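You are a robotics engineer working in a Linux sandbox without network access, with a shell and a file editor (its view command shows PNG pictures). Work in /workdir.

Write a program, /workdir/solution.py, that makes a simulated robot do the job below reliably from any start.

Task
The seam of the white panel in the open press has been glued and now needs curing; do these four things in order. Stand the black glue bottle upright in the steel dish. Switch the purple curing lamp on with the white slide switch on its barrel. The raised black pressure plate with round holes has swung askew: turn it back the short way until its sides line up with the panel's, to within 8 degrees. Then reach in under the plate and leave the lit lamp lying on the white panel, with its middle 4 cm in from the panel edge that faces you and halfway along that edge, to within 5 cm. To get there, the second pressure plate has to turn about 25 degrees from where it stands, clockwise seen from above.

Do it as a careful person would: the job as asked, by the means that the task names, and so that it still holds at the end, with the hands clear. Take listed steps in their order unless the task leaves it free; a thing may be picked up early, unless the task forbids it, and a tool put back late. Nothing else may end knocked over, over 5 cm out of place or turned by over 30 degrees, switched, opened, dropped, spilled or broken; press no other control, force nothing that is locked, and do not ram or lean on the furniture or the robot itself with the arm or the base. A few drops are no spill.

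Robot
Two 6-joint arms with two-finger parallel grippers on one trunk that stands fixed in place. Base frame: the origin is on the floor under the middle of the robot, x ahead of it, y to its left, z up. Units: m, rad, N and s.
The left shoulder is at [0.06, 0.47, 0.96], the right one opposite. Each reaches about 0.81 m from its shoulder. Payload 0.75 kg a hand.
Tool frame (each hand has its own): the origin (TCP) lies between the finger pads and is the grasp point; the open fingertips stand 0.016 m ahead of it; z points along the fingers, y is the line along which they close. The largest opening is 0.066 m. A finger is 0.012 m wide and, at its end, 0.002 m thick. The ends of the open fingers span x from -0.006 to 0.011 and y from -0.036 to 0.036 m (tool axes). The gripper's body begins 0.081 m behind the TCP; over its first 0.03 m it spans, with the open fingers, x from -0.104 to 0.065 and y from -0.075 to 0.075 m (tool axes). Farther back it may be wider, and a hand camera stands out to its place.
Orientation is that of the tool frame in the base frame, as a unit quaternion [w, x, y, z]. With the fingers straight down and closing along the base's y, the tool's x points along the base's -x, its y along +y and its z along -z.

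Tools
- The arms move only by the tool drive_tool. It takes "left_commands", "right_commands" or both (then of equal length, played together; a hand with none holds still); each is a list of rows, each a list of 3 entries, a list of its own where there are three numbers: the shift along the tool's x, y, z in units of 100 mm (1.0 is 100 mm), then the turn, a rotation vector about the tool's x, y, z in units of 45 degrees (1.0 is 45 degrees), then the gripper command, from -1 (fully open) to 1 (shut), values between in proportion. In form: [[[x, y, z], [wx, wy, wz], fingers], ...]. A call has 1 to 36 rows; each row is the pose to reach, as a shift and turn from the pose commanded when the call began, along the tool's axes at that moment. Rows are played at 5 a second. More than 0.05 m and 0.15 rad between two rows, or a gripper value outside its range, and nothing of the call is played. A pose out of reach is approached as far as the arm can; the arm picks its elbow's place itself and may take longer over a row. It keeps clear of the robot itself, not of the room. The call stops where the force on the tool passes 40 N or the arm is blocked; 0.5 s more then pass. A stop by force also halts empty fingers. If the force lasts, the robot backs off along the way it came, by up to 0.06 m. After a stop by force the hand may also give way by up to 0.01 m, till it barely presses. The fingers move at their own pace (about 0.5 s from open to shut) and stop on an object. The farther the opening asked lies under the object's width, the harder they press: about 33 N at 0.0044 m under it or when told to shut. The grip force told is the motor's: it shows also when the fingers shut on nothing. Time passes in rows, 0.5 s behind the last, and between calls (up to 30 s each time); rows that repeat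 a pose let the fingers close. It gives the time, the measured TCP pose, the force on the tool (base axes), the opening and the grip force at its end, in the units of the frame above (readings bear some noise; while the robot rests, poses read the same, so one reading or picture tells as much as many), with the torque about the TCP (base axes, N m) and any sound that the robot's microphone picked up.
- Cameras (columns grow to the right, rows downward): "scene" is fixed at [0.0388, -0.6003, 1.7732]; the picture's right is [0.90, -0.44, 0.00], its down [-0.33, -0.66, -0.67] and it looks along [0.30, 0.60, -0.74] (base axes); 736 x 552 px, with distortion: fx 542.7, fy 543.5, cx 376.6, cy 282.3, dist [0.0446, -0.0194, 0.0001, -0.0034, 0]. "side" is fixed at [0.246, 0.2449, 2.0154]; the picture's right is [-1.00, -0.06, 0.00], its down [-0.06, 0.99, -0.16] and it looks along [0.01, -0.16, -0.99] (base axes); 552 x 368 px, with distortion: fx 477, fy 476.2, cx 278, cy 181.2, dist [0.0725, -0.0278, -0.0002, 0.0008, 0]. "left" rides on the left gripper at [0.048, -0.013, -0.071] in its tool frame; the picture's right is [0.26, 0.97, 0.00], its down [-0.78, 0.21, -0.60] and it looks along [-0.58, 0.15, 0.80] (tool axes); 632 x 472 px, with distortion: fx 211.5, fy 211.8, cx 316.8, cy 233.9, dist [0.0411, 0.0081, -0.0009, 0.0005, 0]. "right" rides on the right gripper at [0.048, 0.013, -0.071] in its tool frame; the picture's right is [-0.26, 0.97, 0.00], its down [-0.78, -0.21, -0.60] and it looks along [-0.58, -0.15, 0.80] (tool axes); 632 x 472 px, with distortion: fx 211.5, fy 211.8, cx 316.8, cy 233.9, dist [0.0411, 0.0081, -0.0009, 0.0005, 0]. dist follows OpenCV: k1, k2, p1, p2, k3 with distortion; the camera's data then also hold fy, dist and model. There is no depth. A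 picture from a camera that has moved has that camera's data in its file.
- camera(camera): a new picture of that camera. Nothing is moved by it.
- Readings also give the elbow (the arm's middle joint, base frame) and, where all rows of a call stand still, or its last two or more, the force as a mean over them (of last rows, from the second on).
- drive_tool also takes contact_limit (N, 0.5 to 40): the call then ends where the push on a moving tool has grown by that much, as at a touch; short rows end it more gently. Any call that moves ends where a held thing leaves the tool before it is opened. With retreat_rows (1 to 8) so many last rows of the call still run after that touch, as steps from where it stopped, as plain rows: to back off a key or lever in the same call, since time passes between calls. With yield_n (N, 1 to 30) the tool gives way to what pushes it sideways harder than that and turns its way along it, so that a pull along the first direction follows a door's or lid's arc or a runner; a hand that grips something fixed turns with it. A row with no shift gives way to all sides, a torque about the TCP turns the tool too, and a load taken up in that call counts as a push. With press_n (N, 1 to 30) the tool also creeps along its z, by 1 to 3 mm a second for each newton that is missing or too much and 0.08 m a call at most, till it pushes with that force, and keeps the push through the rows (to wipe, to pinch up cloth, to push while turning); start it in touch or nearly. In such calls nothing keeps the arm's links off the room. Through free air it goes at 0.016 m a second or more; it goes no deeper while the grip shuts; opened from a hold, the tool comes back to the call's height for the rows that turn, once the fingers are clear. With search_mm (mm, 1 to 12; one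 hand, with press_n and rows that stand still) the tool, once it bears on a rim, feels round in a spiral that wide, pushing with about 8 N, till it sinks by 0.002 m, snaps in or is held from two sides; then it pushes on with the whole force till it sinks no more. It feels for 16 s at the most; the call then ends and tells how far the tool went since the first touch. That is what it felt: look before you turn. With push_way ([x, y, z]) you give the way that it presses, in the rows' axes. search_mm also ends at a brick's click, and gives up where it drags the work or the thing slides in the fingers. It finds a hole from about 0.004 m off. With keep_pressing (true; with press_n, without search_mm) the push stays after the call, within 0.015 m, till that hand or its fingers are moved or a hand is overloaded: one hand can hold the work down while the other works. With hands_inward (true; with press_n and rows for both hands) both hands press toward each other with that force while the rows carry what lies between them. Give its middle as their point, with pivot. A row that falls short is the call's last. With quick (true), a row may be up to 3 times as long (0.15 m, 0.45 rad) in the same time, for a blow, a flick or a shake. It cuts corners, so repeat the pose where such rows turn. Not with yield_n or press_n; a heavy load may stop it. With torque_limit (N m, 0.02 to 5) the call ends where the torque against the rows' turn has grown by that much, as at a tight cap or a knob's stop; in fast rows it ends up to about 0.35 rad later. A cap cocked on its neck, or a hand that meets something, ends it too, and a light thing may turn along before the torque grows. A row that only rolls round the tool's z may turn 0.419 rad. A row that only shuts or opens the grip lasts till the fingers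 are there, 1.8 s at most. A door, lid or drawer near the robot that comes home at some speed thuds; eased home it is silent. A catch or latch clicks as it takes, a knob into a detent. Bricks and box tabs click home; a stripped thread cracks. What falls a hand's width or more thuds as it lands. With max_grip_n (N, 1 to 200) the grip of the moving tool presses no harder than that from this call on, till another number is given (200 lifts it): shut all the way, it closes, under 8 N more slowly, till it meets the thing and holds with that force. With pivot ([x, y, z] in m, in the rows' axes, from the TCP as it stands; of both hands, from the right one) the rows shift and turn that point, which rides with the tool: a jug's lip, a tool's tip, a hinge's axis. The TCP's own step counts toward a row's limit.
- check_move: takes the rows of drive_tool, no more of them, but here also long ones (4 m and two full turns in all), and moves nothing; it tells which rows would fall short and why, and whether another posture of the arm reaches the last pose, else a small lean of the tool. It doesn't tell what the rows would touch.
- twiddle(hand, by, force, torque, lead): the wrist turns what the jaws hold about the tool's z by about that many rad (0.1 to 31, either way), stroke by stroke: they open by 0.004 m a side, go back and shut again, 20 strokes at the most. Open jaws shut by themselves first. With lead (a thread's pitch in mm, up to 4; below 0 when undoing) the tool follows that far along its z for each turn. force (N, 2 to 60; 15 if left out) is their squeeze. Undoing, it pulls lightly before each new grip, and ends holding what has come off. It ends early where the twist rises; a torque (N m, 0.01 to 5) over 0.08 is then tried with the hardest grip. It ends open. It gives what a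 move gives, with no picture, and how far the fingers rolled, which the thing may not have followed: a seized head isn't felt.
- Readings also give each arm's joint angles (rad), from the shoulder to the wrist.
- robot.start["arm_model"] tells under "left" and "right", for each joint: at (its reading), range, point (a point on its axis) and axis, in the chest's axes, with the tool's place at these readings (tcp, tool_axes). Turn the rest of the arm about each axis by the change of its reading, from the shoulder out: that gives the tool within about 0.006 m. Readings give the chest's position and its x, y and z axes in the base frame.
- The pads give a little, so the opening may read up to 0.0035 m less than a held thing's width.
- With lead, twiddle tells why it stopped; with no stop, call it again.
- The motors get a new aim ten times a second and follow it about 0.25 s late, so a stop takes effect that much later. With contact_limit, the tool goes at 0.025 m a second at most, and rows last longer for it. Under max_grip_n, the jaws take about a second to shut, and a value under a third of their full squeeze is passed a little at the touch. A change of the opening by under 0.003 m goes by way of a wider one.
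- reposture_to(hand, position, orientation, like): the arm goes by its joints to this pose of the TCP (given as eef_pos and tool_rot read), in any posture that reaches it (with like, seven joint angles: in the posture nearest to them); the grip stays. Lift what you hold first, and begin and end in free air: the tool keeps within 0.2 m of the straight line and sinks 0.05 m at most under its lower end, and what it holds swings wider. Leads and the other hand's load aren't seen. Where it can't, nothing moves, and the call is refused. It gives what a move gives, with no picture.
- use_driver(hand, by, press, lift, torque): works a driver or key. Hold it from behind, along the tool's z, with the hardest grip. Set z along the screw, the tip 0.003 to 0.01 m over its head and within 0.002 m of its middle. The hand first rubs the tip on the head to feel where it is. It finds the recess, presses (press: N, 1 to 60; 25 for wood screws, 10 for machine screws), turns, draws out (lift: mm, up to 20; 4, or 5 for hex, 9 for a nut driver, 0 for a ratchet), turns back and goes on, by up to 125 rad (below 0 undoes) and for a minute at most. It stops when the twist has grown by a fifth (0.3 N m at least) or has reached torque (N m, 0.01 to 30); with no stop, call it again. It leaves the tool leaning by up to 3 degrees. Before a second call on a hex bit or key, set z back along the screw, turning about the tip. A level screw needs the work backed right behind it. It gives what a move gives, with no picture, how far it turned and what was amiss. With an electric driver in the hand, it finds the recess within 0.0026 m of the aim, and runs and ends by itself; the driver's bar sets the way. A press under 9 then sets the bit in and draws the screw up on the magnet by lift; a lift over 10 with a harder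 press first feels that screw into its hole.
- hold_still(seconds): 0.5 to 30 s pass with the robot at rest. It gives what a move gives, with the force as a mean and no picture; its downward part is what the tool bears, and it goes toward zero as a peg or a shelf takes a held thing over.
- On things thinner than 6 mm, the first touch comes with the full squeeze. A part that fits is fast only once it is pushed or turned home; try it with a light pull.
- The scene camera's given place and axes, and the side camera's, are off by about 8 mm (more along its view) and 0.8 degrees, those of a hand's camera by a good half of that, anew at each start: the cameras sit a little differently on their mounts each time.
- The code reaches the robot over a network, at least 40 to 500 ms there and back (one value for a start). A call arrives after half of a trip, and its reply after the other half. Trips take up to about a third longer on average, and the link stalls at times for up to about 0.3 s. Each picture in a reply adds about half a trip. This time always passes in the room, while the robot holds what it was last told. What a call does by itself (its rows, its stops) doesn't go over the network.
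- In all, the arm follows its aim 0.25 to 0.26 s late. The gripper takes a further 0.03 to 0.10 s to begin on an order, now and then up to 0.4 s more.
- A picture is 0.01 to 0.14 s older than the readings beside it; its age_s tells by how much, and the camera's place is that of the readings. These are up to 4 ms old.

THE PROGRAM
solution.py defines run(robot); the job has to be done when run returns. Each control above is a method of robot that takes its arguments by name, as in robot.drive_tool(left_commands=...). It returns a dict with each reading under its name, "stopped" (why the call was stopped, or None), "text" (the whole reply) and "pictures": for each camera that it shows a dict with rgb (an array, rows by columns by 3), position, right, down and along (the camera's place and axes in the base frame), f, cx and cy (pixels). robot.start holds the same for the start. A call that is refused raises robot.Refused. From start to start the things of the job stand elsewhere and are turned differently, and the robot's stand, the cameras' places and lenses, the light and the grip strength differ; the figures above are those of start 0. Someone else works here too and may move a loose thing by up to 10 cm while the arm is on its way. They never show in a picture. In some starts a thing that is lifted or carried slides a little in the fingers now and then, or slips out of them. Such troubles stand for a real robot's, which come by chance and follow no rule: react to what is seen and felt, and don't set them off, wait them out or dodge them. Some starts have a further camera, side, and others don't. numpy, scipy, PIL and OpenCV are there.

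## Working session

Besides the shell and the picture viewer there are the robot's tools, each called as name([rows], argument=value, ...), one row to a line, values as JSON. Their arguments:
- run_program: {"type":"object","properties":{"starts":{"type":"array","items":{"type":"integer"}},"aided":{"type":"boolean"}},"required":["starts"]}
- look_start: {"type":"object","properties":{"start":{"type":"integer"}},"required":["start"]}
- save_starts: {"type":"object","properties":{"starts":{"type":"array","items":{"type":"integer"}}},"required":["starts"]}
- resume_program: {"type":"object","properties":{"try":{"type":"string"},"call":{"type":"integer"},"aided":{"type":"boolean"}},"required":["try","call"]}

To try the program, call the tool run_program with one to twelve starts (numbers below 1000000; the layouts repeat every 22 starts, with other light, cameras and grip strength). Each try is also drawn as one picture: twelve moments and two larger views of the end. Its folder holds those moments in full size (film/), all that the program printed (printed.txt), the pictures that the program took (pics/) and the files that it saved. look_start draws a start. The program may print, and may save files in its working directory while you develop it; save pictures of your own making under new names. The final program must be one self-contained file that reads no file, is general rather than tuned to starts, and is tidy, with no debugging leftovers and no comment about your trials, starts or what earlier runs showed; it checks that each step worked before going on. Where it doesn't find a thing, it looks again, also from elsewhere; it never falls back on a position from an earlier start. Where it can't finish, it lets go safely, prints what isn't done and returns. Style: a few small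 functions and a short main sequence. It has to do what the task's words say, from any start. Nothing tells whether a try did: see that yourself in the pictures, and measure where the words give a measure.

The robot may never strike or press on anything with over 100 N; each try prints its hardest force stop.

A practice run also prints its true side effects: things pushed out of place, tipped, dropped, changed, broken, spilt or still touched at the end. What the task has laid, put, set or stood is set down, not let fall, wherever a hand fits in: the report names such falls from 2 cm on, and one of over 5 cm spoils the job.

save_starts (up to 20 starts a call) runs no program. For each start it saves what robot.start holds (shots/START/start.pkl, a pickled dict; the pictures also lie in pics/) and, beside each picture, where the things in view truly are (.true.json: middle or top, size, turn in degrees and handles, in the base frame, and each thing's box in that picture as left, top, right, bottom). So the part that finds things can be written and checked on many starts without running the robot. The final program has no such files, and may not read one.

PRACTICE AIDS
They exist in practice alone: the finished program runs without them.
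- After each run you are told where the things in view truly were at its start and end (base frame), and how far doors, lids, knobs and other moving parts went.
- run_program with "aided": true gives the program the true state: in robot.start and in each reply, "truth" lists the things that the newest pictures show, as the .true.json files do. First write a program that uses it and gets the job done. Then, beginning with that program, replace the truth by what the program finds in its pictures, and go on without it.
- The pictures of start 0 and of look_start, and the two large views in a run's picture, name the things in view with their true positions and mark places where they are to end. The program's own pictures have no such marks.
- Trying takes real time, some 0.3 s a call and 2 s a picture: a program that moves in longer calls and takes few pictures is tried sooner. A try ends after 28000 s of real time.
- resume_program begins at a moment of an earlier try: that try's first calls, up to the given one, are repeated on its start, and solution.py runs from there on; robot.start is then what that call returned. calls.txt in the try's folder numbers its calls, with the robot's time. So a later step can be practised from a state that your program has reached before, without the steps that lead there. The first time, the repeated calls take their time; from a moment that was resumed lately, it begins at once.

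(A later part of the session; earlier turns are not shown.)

```bash
cd /workdir/dev; cat p1_geom.py p2_model.py p3_vision.py
```

```text
"""Put the glue bottle in the dish, light the lamp, square the plate, lay the lamp on the panel.

The workplace is modelled as convex bodies. Their outlines are fitted to the camera pictures to
find the things and the true pose of each hand, and the same bodies keep the moves clear.
"""
import itertools
from contextlib import suppress

import cv2
import numpy as np
from scipy.linalg import block_diag
from scipy.signal import fftconvolve
from scipy.sparse.csgraph import dijkstra
from scipy.spatial import ConvexHull
from scipy.spatial.distance import cdist
from scipy.spatial.transform import Rotation

# ---------------------------------------------------------------- geometry

inv = np.linalg.inv
UP = np.array([0.0, 0.0, 1.0])
BLACK, GREY, WHITE, SHINY, PURPLE, UNKNOWN = 0.0, 0.55, 1.0, -1.0, -2.0, np.nan


def pose(shift=(0, 0, 0), turn=(0, 0, 0)):
    """A 4x4 pose from a shift and a rotation vector."""
    result = np.eye(4)
    result[:3, :3] = cv2.Rodrigues(np.array(turn, float))[0]
    result[:3, 3] = shift
    return result


def small_pose(six):
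    return pose(six[:3], six[3:6])


def pose_vector(frame):
    return np.r_[frame[:3, 3], Rotation.from_matrix(frame[:3, :3]).as_rotvec()]


def flat_pose(x, y, z=0.0, yaw=0.0):
    return pose((x, y, z), (0, 0, yaw))


def yaw_of(frame):
    return np.arctan2(frame[1, 0], frame[0, 0])


def apply(frame, points):
    return points @ np.swapaxes(frame[..., :3, :3], -1, -2) + frame[..., None, :3, 3]


def unit(vectors):
    return vectors / (np.linalg.norm(vectors, axis=-1, keepdims=True) + 1e-12)


def slopes(function, x):
    """The value of a vector function and its numerical Jacobian."""
    value = function(x)
    return value, np.stack([function(x + step) - value for step in 1e-5 * np.eye(len(x))], -1) / 1e-5


def box(xs, ys, zs, radius=0.0):
    """Corners of a box whose upright edges are rounded."""
    angles = np.radians(np.arange(0, 91, 22.5))
    return np.array([(xs[i] + (2 * i - 1) * radius * (np.cos(a) - 1), ys[j] + (2 * j - 1) * radius * (np.sin(a) - 1), z)
                     for i in (0, 1) for j in (0, 1) for a in angles for z in zs])


def square(half, zs, radius):
    return box((-half, half), (-half, half), zs, radius)


def turned(*rings, sides=20):
    """Corners of a body of revolution about z, from (radius, z) rings."""
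    angles = np.arange(sides) * 2 * np.pi / sides
    return np.array([(r * np.cos(a), r * np.sin(a), z) for r, z in rings for a in angles])


def thinned(points, cell):
    return points[np.unique(points // cell, axis=0, return_index=True)[1]]


class Body:
    """A rigid union of convex parts, each given as (corners, shade)."""

    def __init__(self, parts, spacing=0.004):
        self.parts, self.shades = parts, np.array([shade for _, shade in parts])
        self.bounds = [(corners.min(0), corners.max(0)) for corners, _ in parts]
        self.planes, edges = [], []
        for index, (corners, _) in enumerate(parts):
            hull = ConvexHull(corners)
            self.planes.append(np.unique(hull.equations.round(5), axis=0))
            for face, side in np.argwhere(hull.neighbors > np.arange(hull.nsimplex)[:, None]):
                normals = hull.equations[[face, hull.neighbors[face, side]], :3]
                a, b = corners[np.delete(hull.simplices[face], side)]
                count = int(np.ceil(np.linalg.norm(b - a) / spacing))
                if normals[0] @ normals[1] < 0.9999:
                    edges += [np.r_[a + (b - a) * (k + 0.5) / count, unit(b - a), normals.ravel(), index]
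                              for k in range(count)]
        self.points, self.tangents, self.normals_a, self.normals_b, part = np.split(np.array(edges), [3, 6, 9, 12], 1)
        self.part = part[:, 0].astype(int)
        self.skin = np.vstack([thinned(np.vstack([corners for corners, _ in parts]), 0.004), thinned(self.points, 0.016)])

    def cast(self, eye, rays):
        """Depth along each ray to the first part hit, and that part's index."""
        depths = []
        for planes in self.planes:
            facing = planes[:, :3] @ rays.T
            reach = -(planes @ np.r_[eye, 1])[:, None] / (facing + 1e-12)
            enter, leave = np.where(facing < 0, reach, 0).max(0), np.where(facing < 0, np.inf, reach).min(0)
            depths.append(np.where(enter < leave, enter, np.inf))
        return np.min(depths, 0), np.argmin(depths, 0)

    def distance(self, points, enough):
        """Distance of each point from the body (a lower bound, capped at `enough`)."""
        result = np.full(len(points), enough)
        x, y, z = points.T.copy()
        for planes, (low, high) in zip(self.planes, self.bounds):
            low, high = low - enough, high + enough
            near = np.flatnonzero((x > low[0]) & (x < high[0]) & (y > low[1]) & (y < high[1]) & (z > low[2]) & (z < high[2]))
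            if len(near):
                result[near] = np.minimum(result[near], (planes[:, :3] @ points[near].T + planes[:, 3:]).max(0))
        return result


# ---------------------------------------------------------------- shapes of the workplace and the robot

TABLE_Z, TABLE_EDGE, PANEL_Z, PANEL_HALF = 0.8, -0.2841, 0.986, 0.1383
DISH_FLOOR, DISH_RIM = 0.012, 0.042
PLATE_Z, PLATE_HALF, PLATE_TOUCH = 1.1074, 0.1411, 0.1495
SWITCH_OFF, SWITCH_TRAVEL, SWITCH_TOP = 0.008, 0.008, 0.033


def around(corners):
    """A part and its copies a quarter turn apart."""
    return [apply(flat_pose(0, 0, 0, k * np.pi / 2), corners) for k in range(4)]


def lengthwise(corners):
    """A part made about z, laid along the lamp's axis."""
    return apply(pose((0, 0, 0.013), (0, np.pi / 2, 0)), corners)


STAND = Body([(box((-0.24, 0.177), (-0.602, 0.602), (0.772, 0.8364)), BLACK),
              (box((-0.22, -0.16), (-0.04, 0.04), (0.838, 1.9)), UNKNOWN)]
             + [(turned((0.11, 0.8364), (0.07, 0.9), sides=10) + [0.06, y, 0], UNKNOWN) for y in (-0.47, 0.47)], 0.01)

PRESS = Body(
    [(box((TABLE_EDGE, 0.2937), (-0.4217, 0.4431), (0.795, TABLE_Z)), WHITE),
     (box((-0.275, 0.28), (-0.41, 0.43), (0.0, 0.79)), GREY),
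     (square(PANEL_HALF, (0.978, PANEL_Z), 0.0224), WHITE),
     (square(0.1587, (0.9594, 0.9764), 0.029), BLACK),
     (box((-0.085, 0.09), (-0.088, 0.092), (TABLE_Z, 0.816)), WHITE),
     (box((-0.0832, 0.085), (-0.082, 0.0912), (0.818, 0.85)), BLACK),
     (turned((0.095, 0.85), (0.095, 0.9), (0.08, 0.9594)), UNKNOWN),
     (box((-0.1, -0.06), (-0.1, -0.06), (0.81, 0.9)), UNKNOWN),
     (box((-0.045, 0.06), (-0.33, -0.085), (0.81, 0.895)), UNKNOWN),
     (np.r_[box((-0.105, -0.06), (-0.315, -0.255), (0.8, 0.9)), box((-0.06, -0.02), (-0.345, -0.29), (0.94, 0.98))], UNKNOWN),
     (np.r_[box((-0.06, -0.02), (-0.345, -0.29), (0.94, 0.98)), box((0.08, 0.12), (-0.4, -0.32), (1.0, 1.12))], UNKNOWN),
     (box((0.08, 0.2), (0.365, 0.43), (0.8, 1.2)), UNKNOWN),
     (box((0.08, 0.2), (-0.42, -0.35), (0.8, 1.2)), UNKNOWN),
     (box((0.065, 0.22), (-0.43, 0.48), (1.19, 1.24)), UNKNOWN),
     (square(0.05, (1.118, 1.245), 0.05), UNKNOWN),
     (box((-0.085, 0.2), (-0.09, 0.115), (1.24, 1.8)), UNKNOWN),
     (box((-0.1, -0.015), (0.505, 0.605), (0.0, 1.3)), UNKNOWN),
     (np.array([(x, y, z) for x, z in ((-0.1, 1.325), (-0.035, 1.36), (0.1, 1.11), (0.0, 1.11)) for y in (0.405, 0.73)]), UNKNOWN)]
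    + [(corners, UNKNOWN) for corners in around(box((-0.158, -0.112), (-0.023, 0.023), (0.895, 0.95)))]
    + [(corners, UNKNOWN) for corners in around(box((-0.161, -0.11), (-0.036, 0.036), (0.946, 0.9594)))], 0.006)

PLATE = Body([(square(PLATE_HALF, (PLATE_Z - 0.01, PLATE_Z + 0.01), 0.0196), BLACK)], 0.006)
SOLID = {PLATE: Body([(square(PLATE_TOUCH, (PLATE_Z - 0.01, PLATE_Z + 0.012), 0.01), UNKNOWN)], 0.02)}

BOTTLE = Body([(turned((0.02, 0), (0.023, 0.003), (0.023, 0.0177), sides=24), BLACK),
               (turned((0.023, 0.0177), (0.023, 0.0705), sides=24), SHINY),
               (turned((0.023, 0.0705), (0.023, 0.0798), (0.02, 0.0874), (0.012, 0.1005), sides=24), BLACK),
               (turned((0.0138, 0.1005), (0.0138, 0.106)), 0.8),
               (turned((0.0138, 0.106), (0.0135, 0.123)), WHITE)], 0.003)

DISH_WALL = turned((0.063, 0), (0.066, 0), (0.071, DISH_RIM), (0.076, DISH_RIM), sides=10).reshape(4, 10, 3)
DISH = Body([(turned((0.066, 0), (0.066, DISH_FLOOR), sides=10), SHINY)]
            + [(DISH_WALL[:, [k - 1, k]].reshape(8, 3), SHINY) for k in range(10)], 0.02)

BARREL = np.r_[square(0.0128, (-0.0737, 0.0378), 0.005), square(0.0118, [-0.0761], 0.0043), square(0.0096, (-0.0771, 0.0406), 0.0027)]
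LAMP = Body([(lengthwise(BARREL), PURPLE),
             (lengthwise(turned((0.0105, 0.0406), (0.0105, 0.0674))), 0.8),
             (lengthwise(turned((0.0102, 0.0674), (0.0078, 0.078))), BLACK),
             (box((-0.0253, -0.0145), (-0.0035, 0.0035), (0.0258, 0.0261)), WHITE),
             (box((-0.0774, -0.0771), (-0.0065, 0.0065), (0.0083, 0.0173)), WHITE)], 0.002)
SWITCH = Body([(box((-0.0062, 0.0062), (-0.0044, 0.0044), (0.026, SWITCH_TOP)), WHITE)], 0.002)

FINGER = Body([(np.array([(x, y, 0.016) for x in (-0.0017, 0.0079) for y in (0, 0.003)]
                         + [(0.014, 0.0159, -0.014), (0.014, 0.003, -0.014), (-0.0124, 0.003, -0.014), (-0.008, 0.012, -0.014)]), BLACK),
               (np.r_[box((-0.0124, 0.014), (0.001, 0.016), (-0.015, -0.014)), box((-0.022, 0.026), (0.002, 0.036), (-0.05, -0.045)),
                      box((-0.025, 0.02), (0.002, 0.04), (-0.081, -0.08))], UNKNOWN)], 0.002)
OTHER_FINGER = Body([(corners * [1, -1, 1], shade) for corners, shade in FINGER.parts], 0.002)

PALM = Body([(box((-0.034, 0.034), (-0.075, 0.075), (-0.106, -0.081), 0.015), UNKNOWN),
             (box((-0.028, 0.028), (-0.03, 0.03), (-0.22, -0.106)), UNKNOWN),
             (box((-0.104, -0.028), (-0.023, 0.023), (-0.135, -0.088)), UNKNOWN)], 0.014)
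LENS = Body([(box((0.03, 0.065), (-0.028, 0.028), (-0.095, -0.063)), UNKNOWN)], 0.014)
FOREARM = Body([(box((-0.04, 0.32), (-0.03, 0.03), (-0.03, 0.03)), UNKNOWN)], 0.02)
UPPER_ARM = Body([(np.r_[box((-0.03, 0.03), (-0.03, 0.03), (0.0, 0.01)), box((-0.02, 0.09), (-0.045, 0.045), (0.28, 0.33))], UNKNOWN)], 0.03)


# ---------------------------------------------------------------- vision


class View:
    """An undistorted picture with its camera's pose. `layers` stacks its brightness on an image that is dark where it is purple."""

    def __init__(self, picture):
        lens = np.array([[picture["f"], 0, picture["cx"]], [0, picture.get("fy", picture["f"]), picture["cy"]], [0, 0, 1]])
        distortion = np.array(picture.get("dist", np.zeros(5)), float)
        self.size = picture["rgb"].shape[1::-1]
        self.lens = cv2.getOptimalNewCameraMatrix(lens, distortion, self.size, 0)[0]
        rgb = cv2.undistort(np.ascontiguousarray(picture["rgb"]), lens, distortion, None, self.lens).astype(np.float32)
        self.rgb = rgb / np.percentile(rgb.reshape(-1, 3), 96, axis=0).astype(np.float32)
        self.grey = cv2.GaussianBlur(np.sqrt(self.rgb.mean(2)), (0, 0), 0.7)
        red, green, blue = cv2.split(cv2.GaussianBlur(self.rgb, (0, 0), 1))
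        self.purple = ((blue > 1.35 * green + 0.02) & (red > 0.85 * green)).astype(np.float32)
        self.layers = np.vstack([self.grey, 1.5 * np.minimum(green - blue, 0.03)])
        self.pose = np.eye(4)
        self.pose[:3] = np.c_[picture["right"], picture["down"], picture["along"], picture["position"]]
        self.gradients = {}

    def pixels(self, points):
        """Pixels of points given in the camera's frame."""
        return (points @ self.lens[:2].T) / np.maximum(points[..., 2:], 1e-3)

    def rays(self, pixels):
        return np.c_[pixels, np.ones(len(pixels))] @ inv(self.lens).T

    def shows(self, pixels, border=3):
        return ((pixels > border) & (pixels < np.subtract(self.size, border + 1))).all(-1)

    def gradient(self, blur):
        """Gradient of the layers at a scale, its length saturating at 1."""
        if blur not in self.gradients:
            smooth = cv2.GaussianBlur(self.layers, (0, 0), blur)
            raw = np.dstack([cv2.Sobel(smooth, -1, 1, 0), cv2.Sobel(smooth, -1, 0, 1)]) * blur * 0.3
            self.gradients[blur] = raw / np.sqrt((raw ** 2).sum(2, keepdims=True) + 0.01)
        return self.gradients[blur]


def sample(image, pixels):
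    """Image values at a two-dimensional array of pixels."""
    return cv2.remap(image, pixels.astype(np.float32), None, cv2.INTER_LINEAR)


def first_hits(scene, rays):
    """Depth, shade and identity of what camera rays meet in a list of (body, pose in the camera's frame)."""
    depth, shade, label = np.full(len(rays), np.inf), np.full(len(rays), GREY), np.full(len(rays), -1)
    for index, (body, frame) in enumerate(scene):
        reach, part = body.cast(inv(frame)[:3, 3], rays @ frame[:3, :3])
        nearer = reach < depth
        depth[nearer], shade[nearer], label[nearer] = reach[nearer], body.shades[part[nearer]], 100 * index + part[nearer]
    return depth, shade, label


def outline(view, scene, used):
    """Visible silhouette points of the first `used` bodies: body index, point, picture normal, expected contrast, layer."""
    found = []
    for index, (body, frame) in enumerate(scene[:used]):
        to_eye = inv(frame)[:3, 3] - body.points
        rim = (body.normals_a * to_eye).sum(1) * (body.normals_b * to_eye).sum(1) < 0
        points = apply(frame, body.points)
        pixels = view.pixels(points)
        keep = np.flatnonzero(rim & view.shows(pixels) & (points[:, 2] > 0.01) & ~np.isnan(body.shades[body.part]))
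        keep = keep[np.unique(np.c_[pixels[keep] // 4, body.part[keep]], axis=0, return_index=True)[1]]
        along, out = (view.pixels(points[keep] + 1e-4 * way[keep] @ frame[:3, :3].T) - pixels[keep]
                      for way in (body.tangents, body.normals_a + body.normals_b))
        normals = unit(along[:, ::-1] * [1, -1])
        normals *= np.sign((normals * out).sum(1))[:, None]
        found.append((np.full(len(keep), index), body.points[keep], normals, pixels[keep], points[keep, 2], 100 * index + body.part[keep]))
    owner, points, normals, pixels, depth, label = map(np.concatenate, zip(*found))
    _, inner, seen = first_hits(scene, view.rays(pixels - 0.3 * normals))
    behind, outer, _ = first_hits(scene, view.rays(pixels + 2 * normals))
    tinted = (inner == PURPLE) != (outer == PURPLE)
    shiny = ((inner == SHINY) | (outer == SHINY)) & ~tinted
    keep = (seen == label) & (behind > depth - 0.02) & (tinted | ~np.isnan(outer) & (shiny | (abs(outer - inner) > 0.3)))
    return owner[keep], points[keep], normals[keep], np.where(shiny, 0, np.sign(np.nan_to_num(outer) - inner))[keep], tinted[keep]


class Match:
    """The outline that a parametrised scene shows in one view; `layout(x)` lists (body, pose in the camera's frame)."""

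    def __init__(self, view, layout, used, x):
        self.view = view
        owner, points, self.normals, self.contrast, layer = outline(view, layout(x), used)

        def placed(values):
            frames = np.array([frame for _, frame in layout(values)[:used]])[owner]
            return np.einsum("nij,nj->ni", frames[:, :3, :3], points) + frames[:, :3, 3]

        self.pixels, self.motion = slopes(lambda values: view.pixels(placed(values)), x)
        self.tolerance = 1 + 0.0005 * view.lens[0, 0] / placed(x)[:, 2]
        self.pixels[:, 1] += layer * view.size[1]
        self.across = np.einsum("ni,nij->nj", self.normals, self.motion)

    def scores(self, steps, blur):
        """How well the outline lies on the picture's edges after each of many parameter steps."""
        some = slice(None, None, 1 + len(self.pixels) // 200)
        moved = self.pixels[some] + (steps @ self.motion[some].reshape(-1, steps.shape[1]).T).reshape(len(steps), -1, 2)
        rise = np.einsum("kni,ni->kn", sample(self.view.gradient(blur), moved), self.normals[some].astype(np.float32))
        return (np.where(self.contrast[some] == 0, rise, np.maximum(rise * self.contrast[some], 0)) ** 2).sum(1)

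    def edges(self, step, reach):
        """Offset of the best edge along each normal within `reach` pixels, and its strength from 0 to 1."""
        offsets = np.arange(-reach - 1, reach + 1.1, 0.5)
        line = (self.pixels + self.motion @ step)[:, None] + offsets[:, None] * self.normals[:, None]
        sideways = self.normals[:, None, ::-1] * [1.5, -1.5]
        profile = sum(sample(self.view.layers, line + k * sideways) for k in (-1, 0, 1)) / 3
        rise, offsets = profile[:, 4:] - profile[:, :-4], offsets[2:-2]
        rise = np.where(self.contrast[:, None] == 0, abs(rise), rise * self.contrast[:, None])
        peaks = (rise[:, 1:-1] >= np.maximum(rise[:, :-2], rise[:, 2:])) * rise[:, 1:-1]
        best = np.argmax(peaks * np.exp(-0.5 * (offsets[1:-1] / reach) ** 2), 1)
        before, peak, after = (rise[np.arange(len(best)), best + k] for k in (0, 1, 2))
        between = np.clip(0.5 * (before - after) / np.minimum(before - 2 * peak + after, -1e-6), -1, 1)
        return offsets[best + 1] + 0.5 * between, np.clip((peaks[np.arange(len(best)), best] - 0.015) / 0.04, 0, 1)


def rough_fit(match, spread, effort=60):
    """Random search for the parameter step that lays the outline on the picture; gives step and score."""
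    if len(match.pixels) < 8:
        return np.zeros(len(spread)), 0.0
    random, root = np.random.default_rng(0), np.linalg.cholesky(spread)
    tries = random.normal(size=(100 * effort, len(spread))) * 1.2
    for blur, scatter in ((4, 0.3), (2.5, 0.15), (1.5, 0.07), (1.5, 0)):
        scores = match.scores(tries @ root.T, blur) - 0.5 * (tries ** 2).sum(1)
        best = tries[np.argsort(-scores)[:effort]]
        tries = np.vstack([best, np.repeat(best, 30, 0) + random.normal(size=(30 * effort, len(spread))) * scatter])
    return root @ best[0], scores.max()


def fine_fit(view, layout, used, x, prior, spread, reaches=(6, 4, 3)):
    """Robust least-squares fit of a scene's parameters to the edges in a view.

    Gives the parameters, their covariance, and the number and share of outline points found on an edge.
    """
    for reach in reaches:
        match, step = Match(view, layout, used, x), np.zeros(len(x))
        if not len(match.pixels):
            return x, spread, 0, 0.0
        for _ in range(3):
            offsets, strength = match.edges(step, reach)
            weighted = match.across.T * strength / (1 + (3 * offsets / reach) ** 2) ** 2 / (0.6 * reach) ** 2
            information = weighted @ match.across + inv(spread)
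            step += np.linalg.solve(information, weighted @ offsets + inv(spread) @ (prior - x - step))
        x = x + step
    found = strength * (abs(offsets) < match.tolerance)
    return x, inv(information), found.sum(), found.mean()


def search_fit(view, layout, used, prior, spread, effort=60):
    """A rough search, a narrower one and the fine fit."""
    x = prior
    for scale in (1, 1 / 9):
        x = x + rough_fit(Match(view, layout, used, x), spread * scale, effort)[0]
    return fine_fit(view, layout, used, x, prior, spread, (6, 4, 3, 3))
```

```bash
cd /workdir/dev; cat p4_kin.py p5_arm.py
```

```text
# ---------------------------------------------------------------- kinematics

SHOULDER, UPPER, FORE, HAND = np.array([0.06, 0.47, 0.96]), np.array([0.05955, 0.0, 0.3]), 0.3, 0.2
TOOL_AXES = pose(turn=(0, np.pi / 2, 0))
LOWEST, HIGHEST = np.array([-2.6, -1.8, 0.2, -3.03, 0.1, -3.03]), np.array([2.6, 1.2, 2.95, 3.03, 2.17, 3.03])
HOME = np.array([-0.5, -0.45, 1.7, 0.0, 1.75, 0.0])


def spin(axis, angles):
    """Poses that turn about a coordinate axis."""
    i, j = (axis + 1) % 3, (axis + 2) % 3
    result = np.tile(np.eye(4), np.shape(angles) + (1, 1))
    result[..., i, i] = result[..., j, j] = np.cos(angles)
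    result[..., j, i], result[..., i, j] = np.sin(angles), -np.sin(angles)
    return result


def aim(point, yaw, pitch, roll=0.0):
    """Tool poses from the fingers' heading, their dip below the horizontal and their roll."""
    result = spin(2, yaw) @ spin(1, pitch) @ spin(0, roll) @ TOOL_AXES
    result = result + np.zeros(np.shape(point)[:-1] + (4, 4))
    result[..., :3, 3] = point
    return result


def links(joints):
    """Poses of upper arm, forearm and tool in the shoulder's frame."""
    waist, shoulder, elbow, twist, wrist, roll = np.moveaxis(joints, -1, 0)
    upper = spin(2, waist) @ spin(1, shoulder)
    fore = upper @ pose(UPPER) @ spin(1, elbow - np.pi / 2)
    return upper, fore, fore @ pose((FORE, 0, 0)) @ spin(0, twist) @ spin(1, wrist) @ spin(0, roll) @ pose((HAND, 0, 0)) @ TOOL_AXES


def solve(tool):
    """Joints for tool poses in the shoulder's frame; NaN where out of reach."""
    x, y, z = np.moveaxis(tool[..., :3, 3] - HAND * tool[..., :3, 2], -1, 0)
    waist, out, length = np.arctan2(y, x), np.hypot(x, y), np.linalg.norm(UPPER)
    span = np.hypot(out, z)
    cosine = (length ** 2 + span ** 2 - FORE ** 2) / (2 * length * span)
    lean = np.arctan2(out, z) - np.arccos(np.where(cosine < 1, cosine, np.nan))
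    dip = np.arctan2(length * np.cos(lean) - z, out - length * np.sin(lean))
    shoulder = lean - np.arctan2(UPPER[0], UPPER[2])
    rest = spin(1, -dip) @ spin(2, -waist) @ tool @ TOOL_AXES.T
    return np.stack([waist, shoulder, dip - shoulder + np.pi / 2, np.arctan2(rest[..., 1, 0], -rest[..., 2, 0]),
                     np.arccos(rest[..., 0, 0].clip(-1, 1)), np.arctan2(rest[..., 0, 1], rest[..., 0, 2])], -1)


def hand_parts(opening):
    return [(FINGER, pose((0, opening / 2, 0))), (OTHER_FINGER, pose((0, -opening / 2, 0))), (PALM, np.eye(4)), (LENS, np.eye(4))]


# ---------------------------------------------------------------- the arms

OPEN, AMPLE = 0.066, 0.03
RANDOM, JOINT_SCALE = np.random.default_rng(0), np.array([0.25, 0.3, 0.25, 0.4, 0.3, 0.4])
FRICTION = np.array([0.002, 0.011, 0.007, 0.003, 0.004, 0.004])
ERROR_SPREAD = np.diag([0.03, 0.025, 0.025, 0.06, 0.03, 0.035, 0.014, 0.014]) ** 2
DRIFT_SPREAD = ERROR_SPREAD * [1, 1, 1, 1, 1, 1, 0, 0]
MOUNT_SPREAD = np.diag([0.004, 0.004, 0.008, 0.005, 0.005, 0.005]) ** 2


class Setback(Exception):
    """A step did not go as planned and has to be looked at again."""


class NoWay(Setback):
    """No clear move was found; nothing has moved."""


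def gap(points, scene):
    """Least distance from each set of points to a list of (body, pose)."""
    flat = points.reshape(-1, 3)
    distances = [SOLID.get(body, body).distance(apply(inv(frame), flat), AMPLE) for body, frame in scene]
    return np.min(distances, 0).reshape(points.shape[:2]).min(1)


def seen_from(camera, scene):
    to_camera = inv(camera)
    return [(body, to_camera @ frame) for body, frame in scene]


def raised(frames, height):
    return pose(height * UP) @ frames


def backed(tools, distance):
    return tools @ pose((0, 0, -distance))


def shortest_way(nodes, passable):
    """Waypoints from the first node to the second: a chain of short passable legs, then straightened. None if none."""
    costs, checked = cdist(nodes / JOINT_SCALE, nodes / JOINT_SCALE) ** 2 + 0.02, set()
    for _ in range(150):
        after, way = dijkstra(costs, indices=1, return_predecessors=True)[1], [0]
        while after[way[-1]] >= 0:
            way.append(after[way[-1]])
        if way[-1] != 1:
            return None
        legs = set(zip(way, way[1:])) - checked
        blocked = [(a, b) for a, b in legs if not passable(nodes[a], nodes[b])]
        checked |= legs - set(blocked)
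        for a, b in blocked:
            costs[a, b] = costs[b, a] = np.inf
        if not blocked:
            result = [way.pop(0)]
            while way:
                way = way[next((k for k in range(len(way) - 1, 0, -1) if passable(nodes[result[-1]], nodes[way[k]])), 0):]
                result.append(way.pop(0))
            return list(nodes[result])


class Arm:
    """One arm. Its poses are true ones in the press's frame; `places` maps each known body to its pose there.

    `errors` holds what the joint readings are off by, then the shift of the robot's base from where it was thought to be.
    """

    def __init__(self, robot, name, places):
        self.robot, self.name, self.places, self.side = robot, name, places, 1 if name == "left" else -1
        self.errors, self.spread, self.calibrated = np.zeros(8), ERROR_SPREAD, False
        self.fingers, self.held, self.other, self.trail = OPEN, None, None, np.zeros((0, 6))
        self.read(robot.start)
        self.command, self.slack, self.friction = self.reading, np.zeros(6), FRICTION
        self.mount = self.calibrated_mount(View(robot.start["pictures"][name]))

    def read(self, reply):
        mirror = -self.side
        self.reading = np.delete(reply[self.name + "_joint angles"], 2) * [mirror, 1, 1, mirror, 1, mirror]
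        self.opening, self.load = reply[self.name + "_opening"], reply[self.name + "_contact_force"][2]

    def base(self, errors):
        return flat_pose(*errors[6:8]) @ self.places[STAND]

    @property
    def shoulder(self):
        return self.base(self.errors) @ pose(SHOULDER * [1, self.side, 1])

    @property
    def joints(self):
        return self.reading + self.errors[:6]

    def tool(self, joints=None):
        return self.shoulder @ links(self.joints if joints is None else joints)[2]

    def reach(self, tools):
        return solve(inv(self.shoulder) @ tools)

    def bodies(self):
        upper, fore, tool = self.shoulder @ np.array(links(self.joints))
        on_tool = hand_parts(self.opening) + ([self.held] if self.held else [])
        return [(body, tool @ frame) for body, frame in on_tool] + [(FOREARM, fore), (UPPER_ARM, upper)]

    def calibrated_mount(self, view):
        """The hand camera's pose on the tool, corrected by where it shows the fingers."""
        stated, fingers = inv(self.tool()) @ self.places[STAND] @ view.pose, hand_parts(self.opening)[:2]

        def layout(x):
            return seen_from(stated @ small_pose(x), fingers)

        return stated @ small_pose(search_fit(view, layout, 2, np.zeros(6), MOUNT_SPREAD)[0])

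    def look(self):
        """Take a picture, and correct the arm's errors by where it shows the press and the robot's stand."""
        view = View(self.robot.camera(camera=self.name)["pictures"][self.name])
        near = seen_from(self.mount, hand_parts(self.opening)[:2] + ([self.held] if self.held else []))
        rest = [item for item in self.places.items() if item[0] not in (PRESS, STAND, PLATE)] + self.other.bodies()

        def layout(x):
            camera = self.base(x) @ pose(SHOULDER * [1, self.side, 1]) @ links(self.reading + x[:6])[2] @ self.mount
            fixed = [(PRESS, np.eye(4)), (STAND, self.base(x)), (PLATE, self.places[PLATE] @ spin(2, x[8]))]
            return seen_from(camera, fixed + rest) + near

        prior = np.r_[self.errors, 0]
        best = search_fit(view, layout, 3, prior, block_diag(self.spread, 0.03 ** 2), 60 if self.calibrated else 200)
        if best[3] < 0.65:
            bolder = search_fit(view, layout, 3, prior, block_diag(self.spread + 0.3 * DRIFT_SPREAD, 0.06 ** 2))
            best = bolder if bolder[3] > max(best[3] + 0.1, 0.58) else best
        x, spread, found, share = best
        before = self.tool()
        if found > 30 and share > 0.52 if self.calibrated else found > 80 and share > 0.58:
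            self.errors, self.spread, self.calibrated = x[:8], spread[:8, :8] + 0.002 * DRIFT_SPREAD, True
        view.pose, view.hiders = self.tool() @ self.mount, self.bodies()[:2] + self.other.bodies()
        debug("look", self, view, before, found, share)
        return view

    def clearance(self, joints, opening=None, held=None, touching=(), floor=None):
        """Free space around the arm in each posture; being near a joint's limit counts as being near a body.

        Fingers and the held thing may meet the bodies in `touching`, and a support at height `floor`.
        """
        frames, held = np.array(links(joints)), held or self.held
        wrist_out = np.linalg.norm(frames[2, :, :2, 3] - HAND * frames[2, :, :2, 2], axis=1)
        result = np.minimum(0.1 * np.minimum(joints - LOWEST, HIGHEST - joints).min(1), wrist_out - 0.1)
        result = np.where(result > 0, result, -1.0)
        grasping = hand_parts(self.opening if opening is None else opening)[:2] + ([held] if held else [])
        tips = np.vstack([apply(frame, body.skin) for body, frame in grasping])
        scene = [item for item in self.places.items() if not held or item[0] is not held[0]] + self.other.bodies()
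        valid = np.flatnonzero(result > 0)
        for some in (valid[first:first + 200] for first in range(0, len(valid), 200)):
            upper, fore, tool = self.shoulder @ frames[:, some]
            soft = apply(tool, tips)
            if held:
                result[some] = np.minimum(result[some], (tool @ held[1])[:, 0, 3] - TABLE_EDGE - 0.005)
            if floor is not None:
                soft[..., 2][(soft[..., 2] > floor - 0.008) & (soft[..., 2] < floor + AMPLE)] = floor + AMPLE
            hard = np.hstack([apply(tool, PALM.skin), apply(tool, LENS.skin), apply(fore, FOREARM.skin), apply(upper, UPPER_ARM.skin)])
            result[some] = np.min([result[some], gap(hard, scene), gap(soft, [item for item in scene if item[0] not in touching])], 0)
        return result

    def room(self, *tools, **contact):
        """The least clearance over several arrays of tool poses that are passed in turn."""
        joints = self.reach(np.array(tools))
        steady = (abs(np.diff(joints, axis=0)) < 0.8).all((0, 2))
        return np.where(steady, np.min([self.clearance(some, **contact) for some in joints], 0), -1.0)

    def drive(self, commands):
        """Play commanded postures as rows."""
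        steps = inv(links(self.command)[2]) @ links(np.array(commands))[2]
        grip = 1 - 2 * self.fingers / OPEN
        rows = [[(10 * six[:3]).tolist(), (six[3:] * 4 / np.pi).tolist(), grip] for six in map(pose_vector, steps)]
        try:
            reply = self.robot.drive_tool(**{self.name + "_commands": rows})
        except self.robot.Refused as refusal:
            raise Setback(f"a move of the {self.name} arm was refused: {refusal}")
        self.read(reply)
        self.other.read(reply)
        self.command = commands[-1]
        if reply["stopped"]:
            self.command, self.slack = self.reading, np.zeros(6)
            raise Setback(f"the {self.name} arm was stopped: {reply['stopped']}")

    def follow(self, path, pace):
        """Move through postures, each joint's command leading by the friction that holds it back."""
        path = np.vstack([self.joints, path])
        tools = links(path)[2]
        turns = Rotation.from_matrix(np.swapaxes(tools[:-1, :3, :3], 1, 2) @ tools[1:, :3, :3]).magnitude()
        shifts = np.linalg.norm(np.diff(tools[:, :3, 3], axis=0), axis=1)
        lengths = np.max([shifts, 0.3 * turns, 0.3 * abs(np.diff(path, axis=0)).max(1)], 0)
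        along = np.r_[0, np.cumsum(lengths / pace)]
        marks = np.linspace(0, along[-1], int(along[-1]) + 2)
        path = np.transpose([np.interp(marks, along, joint) for joint in path.T])
        lead, commands = self.command - path[0] - self.friction * self.slack, []
        for before, after in zip(path, path[1:]):
            self.slack = np.clip(self.slack + (after - before) / 0.001, -1, 1)
            commands.append(after + lead + self.friction * self.slack)
        self.spread = self.spread + 0.02 * min(lengths.sum(), 1) * DRIFT_SPREAD
        for first in range(0, len(commands), 24):
            self.drive(commands[first:first + 24])

    def glide(self, tool, pace=0.012):
        """Move the tool along a straight line."""
        start = self.tool()
        shift, turn = np.split(pose_vector(inv(start) @ tool), 2)
        path = self.reach(np.array([start @ pose(shift * part, turn * part) for part in np.linspace(0.1, 1, 10)]))
        if not (abs(np.diff(np.vstack([self.joints, path]), axis=0)) < 0.3).all():
            raise Setback(f"the {self.name} arm cannot follow a straight line there")
        self.follow(path, pace)

    def miss(self, tool):
        """How far the tool is from a pose, a turn counting by its effect a hand's length away."""
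        return np.linalg.norm(pose_vector(inv(self.tool()) @ tool) * [1, 1, 1, 0.1, 0.1, 0.1])

    def settle(self, tool, tolerance=0.002):
        """Glide to a pose in free air and work off what is left of the way, learning the joints' friction."""
        for count in range(5):
            if self.miss(tool) < tolerance:
                break
            slack, start = self.slack, self.joints
            self.glide(tool)
            turned_back = (slack * self.slack < -0.9) & ((self.joints - start) * self.slack > 0.001)
            short = (self.reach(tool) - self.joints) * self.slack
            self.friction = np.clip(self.friction + 0.35 * turned_back * short, 0.3 * FRICTION, 1.6 * FRICTION)
        debug("settle", self, tool, count)

    def press_down(self, tool, force, beyond):
        """Creep down through a pose until the tool stalls and bears a force beyond the joints' friction.

        Gives the last command before the touch, or None if there was no touch.
        """
        friction, free, stalls = 6.0, self.command, 0
        while (height := (self.tool() - tool)[2, 3]) > -beyond:
            self.glide(raised(tool, height - 0.004))
            if height - (self.tool() - tool)[2, 3] > 0.002 and self.load < friction + force:
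                friction, free, stalls = np.clip(self.load, 4, 9), self.command, 0
            else:
                stalls += 1
            if stalls and self.load > friction + force or stalls > 7:
                debug("down", self, tool[:3, 3], self.load / 1000)
                return free

    def grip(self, opening):
        if opening != self.fingers:
            self.fingers = opening
            self.drive([self.command] * 4)

    def waypoints(self, start, goal, count):
        """Random postures between two others: half scattered in the joints, half in the tool's place and heading."""
        def between(step, scatter, groups):
            shares = RANDOM.uniform(-0.3, 1.3, (count, 3)).clip(0, 1)[:, groups]
            return shares * step + RANDOM.normal(size=shares.shape) * scatter * RANDOM.uniform(0.1, 1.5, (count, 1))

        first, last = self.tool(start), self.tool(goal)
        step = np.r_[(last - first)[:3, 3], pose_vector(last @ inv(first))[3:]]
        steps, tools = between(step, [0.05, 0.06, 0.03, 0.08, 0.08, 0.4], [0, 0, 1, 2, 2, 2]), np.tile(first, (count, 1, 1))
        tools[:, :3, :3] = Rotation.from_rotvec(steps[:, 3:]).as_matrix() @ first[:3, :3]
        tools[:, :3, 3] += steps[:, :3]
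        return RANDOM.permutation(np.vstack([self.reach(tools), start + between(goal - start, JOINT_SCALE, [0] * 6)]))

    def route(self, start, goal, **contact):
        """Postures along a clear way between two others, as roomy as can be found; a held bottle stays about upright."""
        ends, held = np.array([start, goal]), contact.get("held") or self.held
        end_tools, end_room = self.tool(ends), self.clearance(ends, **contact)[:, None]
        axis = held[1][:3, 2] if held and held[0] is BOTTLE else np.zeros(3)

        def clear(joints, margin):
            tools = self.tool(joints)
            away = np.nan_to_num(np.linalg.norm(tools[:, :3, 3] - end_tools[:, None, :3, 3], axis=2))
            needed = np.minimum(margin, (np.maximum(end_room, -0.03) - 0.003 + 5 * margin * away).min(0))
            return (self.clearance(joints, **contact) > needed) & (tools[:, 2, :3] @ axis > min(end_tools[:, 2, :3] @ axis) - 0.06)

        def line(a, b, margin):
            return np.linspace(a, b, int(abs((b - a) / JOINT_SCALE).max() / max(margin, 0.008) / 8) + 3)

        for margin, count in ((0.022, 0), (0.022, 400), (0.014, 600), (0.008, 1000), (0.003, 1000)):
            nodes = np.vstack([self.trail, self.waypoints(start, goal, count)]) if count else ends[:0]
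            nodes = np.vstack([ends, nodes[clear(nodes, margin)][:500] if count else nodes])
            way = shortest_way(nodes, lambda a, b: clear(line(a, b, margin)[1:-1], margin).all())
            if way:
                debug("route", self, margin, way)
                self.trail = np.vstack(way + [self.trail])[:60]
                return np.vstack([line(a, b, 0.01) for a, b in zip(way, way[1:])])
        raise NoWay(f"no free way for the {self.name} arm")

    def go(self, goal, share=1.0, **contact):
        """Move toward a posture by a clear way, slowly where it is narrow."""
        way = self.route(self.joints, goal, **contact)
        way = way[:int(share * len(way))]
        self.follow(way, np.clip(self.clearance(way, **contact), 0.01, 0.02 if self.held else 0.03))

    def park(self):
        home = HOME * [self.side, 1, 1, 1, 1, 1]
        if abs(self.joints - home).max() > 0.15:
            self.go(home)
```

```bash
cd /workdir/dev; cat p6_find.py
```

```text
# ---------------------------------------------------------------- finding things

PLATE_ASKEW, CONVINCING = np.radians(25), 28


def choices(*values):
    """Every combination of the values, one array for each list."""
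    return np.array(list(itertools.product(*values)), float).T


def fit_press(view, hiders, skew):
    """Search a picture for the press: quality of the fit, pose in the base frame, turn of the plate.

    `skew` is the angle by which the camera's stated axes are likely to be off.
    """
    still = seen_from(view.pose, [item for item in hiders if item[0] is not LENS])
    spread = np.diag([0.025, 0.025, 0.015, 0.04, 0.006, 0.006, 0.009, skew, skew, skew]) ** 2

    def layout(x):
        base = small_pose(x[4:]) @ inv(view.pose)
        press = base @ flat_pose(x[0], x[1], 0, x[2])
        return [(PRESS, press), (PLATE, press @ spin(2, x[3])), (STAND, base)] + still

    tried, fits = [], []
    for ahead, left in choices(np.arange(0.45, 0.72, 0.065), np.arange(-0.33, 0.3, 0.065)).T:
        anchor = np.r_[ahead, left, 0, PLATE_ASKEW, np.zeros(6)]
        step, score = rough_fit(Match(view, layout, 2, anchor), spread, 8)
        tried.append((score, anchor + step))
    for _, x in sorted(tried, key=lambda item: -item[0])[:4]:
        prior = np.r_[x[:2], 0, PLATE_ASKEW, np.zeros(6)]
        x, left_open, _, _ = fine_fit(view, layout, 2, x, prior, spread, (10, 8, 6, 4))
        x += rough_fit(Match(view, layout, 3, x), left_open)[0]
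        x, _, found, share = fine_fit(view, layout, 3, x, prior, spread)
        fits.append((found * (share - 0.4), flat_pose(x[0], x[1], 0, x[2]), x[3]))
    return max(fits, key=lambda fit: fit[0])


def locate(view, body, frame, leeway, scene, inner=np.eye(4)):
    """Fit a body that sits at `inner` in a frame whose likely error along and about its axes is `leeway`.

    Gives the body's pose and the evidence for it: outline points on edges less those that miss.
    """
    start, others = inv(view.pose) @ frame, seen_from(view.pose, scene)

    def layout(x):
        return [(body, start @ small_pose(x) @ inner)] + others

    x, _, found, share = search_fit(view, layout, 1, np.zeros(6), np.diag(leeway) ** 2, 25)
    return frame @ small_pose(x) @ inner, found * (2 - 1 / max(share, 0.1))


def shades(view, image, body, frame, scene):
    """The median of an image over each part of a body in a view; NaN for the parts it does not show."""
    scene = seen_from(view.pose, [(body, frame)] + scene)
    pixels = view.pixels(apply(scene[0][1], body.skin))
    corners = np.clip([pixels.min(0), pixels.max(0)], 0, np.subtract(view.size, 1))
    pixels = np.random.default_rng(0).uniform(*corners, (2000, 2))
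    label, values = first_hits(scene, view.rays(pixels))[2], sample(image, pixels[None])[0]
    return [np.median(values[label == part]) if (label == part).sum() > 8 else np.nan for part in range(len(body.parts))]


def flat_poses(xs, ys, height, yaws):
    x, y, yaw = choices(xs, ys, yaws)
    frames = spin(2, yaw)
    frames[:, :3, 3] = np.c_[x, y, np.full(len(x), height)]
    return frames


def headings(count):
    return np.arange(count) * 2 * np.pi / count


def table_lattice(pitch, turns):
    frames = flat_poses(np.arange(-0.27, 0.12, pitch), np.arange(-0.4, 0.44, pitch), TABLE_Z, headings(turns))
    return frames[PRESS.distance(frames[:, :3, 3] + 0.04 * UP, AMPLE) > 0.01]


def levelled(frame, height):
    return flat_pose(frame[0, 3], frame[1, 3], height, yaw_of(frame))


def find_dish(view, scene, last, _):
    """The dish's pose from a vote of fine edges along its rim and floor circles, or None."""
    x, y = np.mgrid[-0.36:0.2:0.002, -0.48:0.52:0.002]
    ring = np.add.outer(np.arange(-44, 45), 1j * np.arange(-44, 45)) * 0.002
    detail, votes, shown = view.grey - cv2.GaussianBlur(view.grey, (0, 0), 3), 0, 0
    for radius, height in ((0.073, DISH_RIM), (0.063, DISH_FLOOR)):
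        points = apply(inv(view.pose), np.dstack([x, y, np.full(x.shape, TABLE_Z + height)]))
        coarse = points[2::4, 2::4]
        free = first_hits(seen_from(view.pose, scene), coarse.reshape(-1, 3))[0].reshape(coarse.shape[:2]) > 1
        free = cv2.resize(cv2.erode(np.float32(free & view.shows(view.pixels(coarse))), None), x.shape[::-1])
        top = sample(detail, view.pixels(points))
        slope = (cv2.Sobel(top, -1, 0, 1) + 1j * cv2.Sobel(top, -1, 1, 0)) / 8
        weight = np.exp(-((abs(ring) - radius) / 0.002) ** 2)
        weight /= weight.sum()
        votes += fftconvolve(free * slope ** 2 / (abs(slope) ** 2 + 1e-4), weight * np.exp(-2j * np.angle(ring)), "same").real
        shown += fftconvolve(free, weight / 2, "same")
    votes *= ((x > -0.28) & (abs(y - 0.01) < 0.43)) / np.sqrt(np.maximum(shown, 0.2))
    best = np.argmax(votes)
    frame = flat_pose(x.flat[best], y.flat[best], TABLE_Z)
    debug("dish", votes.flat[best], frame[:2, 3], shown.flat[best])
    return frame if votes.flat[best] > (0.56 if as_before(frame, last) else 0.68) else None


def as_before(frame, last):
    return last is not None and np.linalg.norm((frame - last)[:3, 3]) < 0.015


def tipped(x, z, slope):
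    """The pose of a bottle that rests on its foot's edge at (x, 0, z), its axis rising along x at a slope."""
    return pose((x, 0, z), (0, np.pi / 2 - slope, 0)) @ pose((-0.023, 0, 0))


def bottle_searches(scene):
    """Lattices of spots with the way the bottle may rest at them: standing or lying, in the dish or on the table."""
    standing, fallen = [(table_lattice(0.04, 1), np.eye(4))], [(table_lattice(0.04, 12), tipped(-0.06, 0, 0))]
    if DISH in dict(scene):
        spots = dict(scene)[DISH] @ spin(2, headings(16))
        standing.append((spots[::4], pose((0.02, 0, DISH_FLOOR))))
        leaning = [tipped(x, DISH_FLOOR, slope) for x, slope in ((-0.06, 0), (-0.035, 0.22), (-0.005, 0.38), (0.022, 0.56), (0.04, 0.78))]
        fallen += [(spots, inner) for inner in leaning]
    return standing, fallen


def bottle_guesses(view, scene, searches):
    """The poses from some lattices at which the bottle's outline best lies on the picture's edges."""
    others, tried = seen_from(view.pose, scene), []
    for frames, inner in searches:
        middles = apply(inv(view.pose) @ frames @ inner, 0.06 * UP)[:, 0]
        for frame in frames[view.shows(view.pixels(middles), -20) & (first_hits(others, middles)[0] > 0.9)]:
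            start = inv(view.pose) @ frame
            match = Match(view, lambda x: [(BOTTLE, start @ flat_pose(x[0], x[1], 0, x[2]) @ inner)] + others, 1, np.zeros(3))
            step, score = rough_fit(match, np.diag([0.018, 0.018, 0.12]) ** 2, 4)
            tried.append((score / (min(len(match.pixels), 200) + 30), frame @ flat_pose(step[0], step[1], 0, step[2]) @ inner))
    return [frame for _, frame in sorted(tried, key=lambda item: -item[0])[:7]]


def unspun(bottle):
    """A bottle's pose without its turn about its own axis."""
    foot, axis = bottle[:3, 3], bottle[:3, 2]
    return pose(foot) if axis[2] > 0.97 else flat_pose(*foot, np.arctan2(axis[1], axis[0])) @ spin(1, np.arccos(axis[2]))


def find_bottle(view, scene, last, widely):
    """The bottle's pose, near where it last was or else anywhere on the table, or None."""
    def best_of(guesses):
        fits = [(None, CONVINCING)]
        for guess in guesses:
            centre, leeway = pose(apply(guess, 0.06 * UP)[0]), (0.007, 0.007, 0.003, 0.02, 0.02, 0.02)
            if guess[2, 2] < 0.97:
                leeway = (0.007, 0.007, 0.004, 0.06, 0.06, 0.09)
            frame, evidence = locate(view, BOTTLE, centre, leeway, scene, inv(centre) @ guess)
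            foot, _, shoulder, _, cap = shades(view, view.grey, BOTTLE, frame, scene)
            if shoulder < 0.65 and not foot > 0.72 and (foot < 0.72 if np.isnan(cap) else cap > shoulder + 0.12):
                fits.append((unspun(frame), evidence + 8 * as_before(frame, last)))
        debug("bottle", len(guesses), sorted(round(fit[1]) for fit in fits[1:])[::-1])
        return max(fits, key=lambda fit: fit[1])[0]

    found = None if last is None else best_of([last])
    for searches in bottle_searches(scene) if widely else []:
        if found is None:
            found = best_of(bottle_guesses(view, scene, searches))
    return found


def purple_share(view, frames):
    """How much of the lamp's barrel would show purple at each pose, less the purple beyond its ends."""
    along = np.r_[np.linspace(-0.07, 0.035, 12), -0.095, 0.06]
    points = apply(inv(view.pose) @ frames, np.c_[along, 0 * along, 0 * along + 0.013])
    return sample(view.purple, view.pixels(points)) @ np.r_[np.full(12, 1 / 12), -0.15, -0.15]


def switch_slide(view, lamp, scene):
    """How far the switch is slid, from 0 to 1, by where white shows on the purple barrel; NaN if the view does not tell."""
    ends = [seen_from(view.pose, [(SWITCH, lamp @ flat_pose(SWITCH_OFF + slide, 0)), (LAMP, lamp)] + scene) for slide in (0, SWITCH_TRAVEL)]
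    corners = view.pixels(np.vstack([apply(end[0][1], SWITCH.skin) for end in ends]))
    pixels = np.random.default_rng(0).uniform(corners.min(0), corners.max(0), (1500, 2))
    off, on = (first_hits(end, view.rays(pixels))[2] for end in ends)
    telling = (np.minimum(off, on) == 0) & (np.maximum(off, on) == 100) & view.shows(pixels)
    if telling.mean() * np.ptp(corners, axis=0).prod() < 100:
        return np.nan
    return ((sample(view.purple, pixels[None])[0] < 0.5) == (on == 0))[telling].mean()


def find_lamp(view, scene, last, widely):
    """The lamp's pose, near where it last was or else anywhere on the table or the panel, or None."""
    def best_of(guesses):
        fits = []
        for guess in guesses:
            for end in (np.eye(4), flat_pose(-0.0365, 0, 0, np.pi)):
                frame, evidence = locate(view, LAMP, guess @ end, (0.008, 0.008, 0.004, 0.015, 0.015, 0.08), scene)
                if shades(view, view.purple, LAMP, frame, scene)[0] > 0.5:
                    fits.append((levelled(frame, frame[2, 3]), evidence + 8 * as_before(frame, last)))
        debug("lamp", sorted(round(fit[1]) for fit in fits)[::-1])
        frame, evidence = max(fits, key=lambda fit: fit[1], default=(None, 0))
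        rivals = [rival + 12 for other, rival in fits if other[:3, 0] @ frame[:3, 0] < 0]
        return frame if evidence > max(rivals + [CONVINCING]) else None

    found = None if last is None else best_of([levelled(last, PANEL_Z if last[2, 3] > 0.9 else TABLE_Z)])
    across_panel = np.arange(-0.14, 0.14, 0.012)
    for frames in (table_lattice(0.012, 30), flat_poses(across_panel, across_panel, PANEL_Z, headings(30))) if widely else []:
        if found is None:
            shares = np.concatenate([purple_share(view, some) for some in np.array_split(frames, 4)])
            found = best_of([frames[index] for index in np.argsort(-shares)[:4] if shares[index] > 0.4])
    return found


def find_plate(view, scene, last, _):
    """The pressure plate's pose, or None."""
    frame, evidence = locate(view, PLATE, last, (0.0015, 0.0015, 0.0015, 0.003, 0.003, 0.12), scene)
    debug("plate", evidence, frame)
    return spin(2, yaw_of(frame)) if evidence > 40 else None
```

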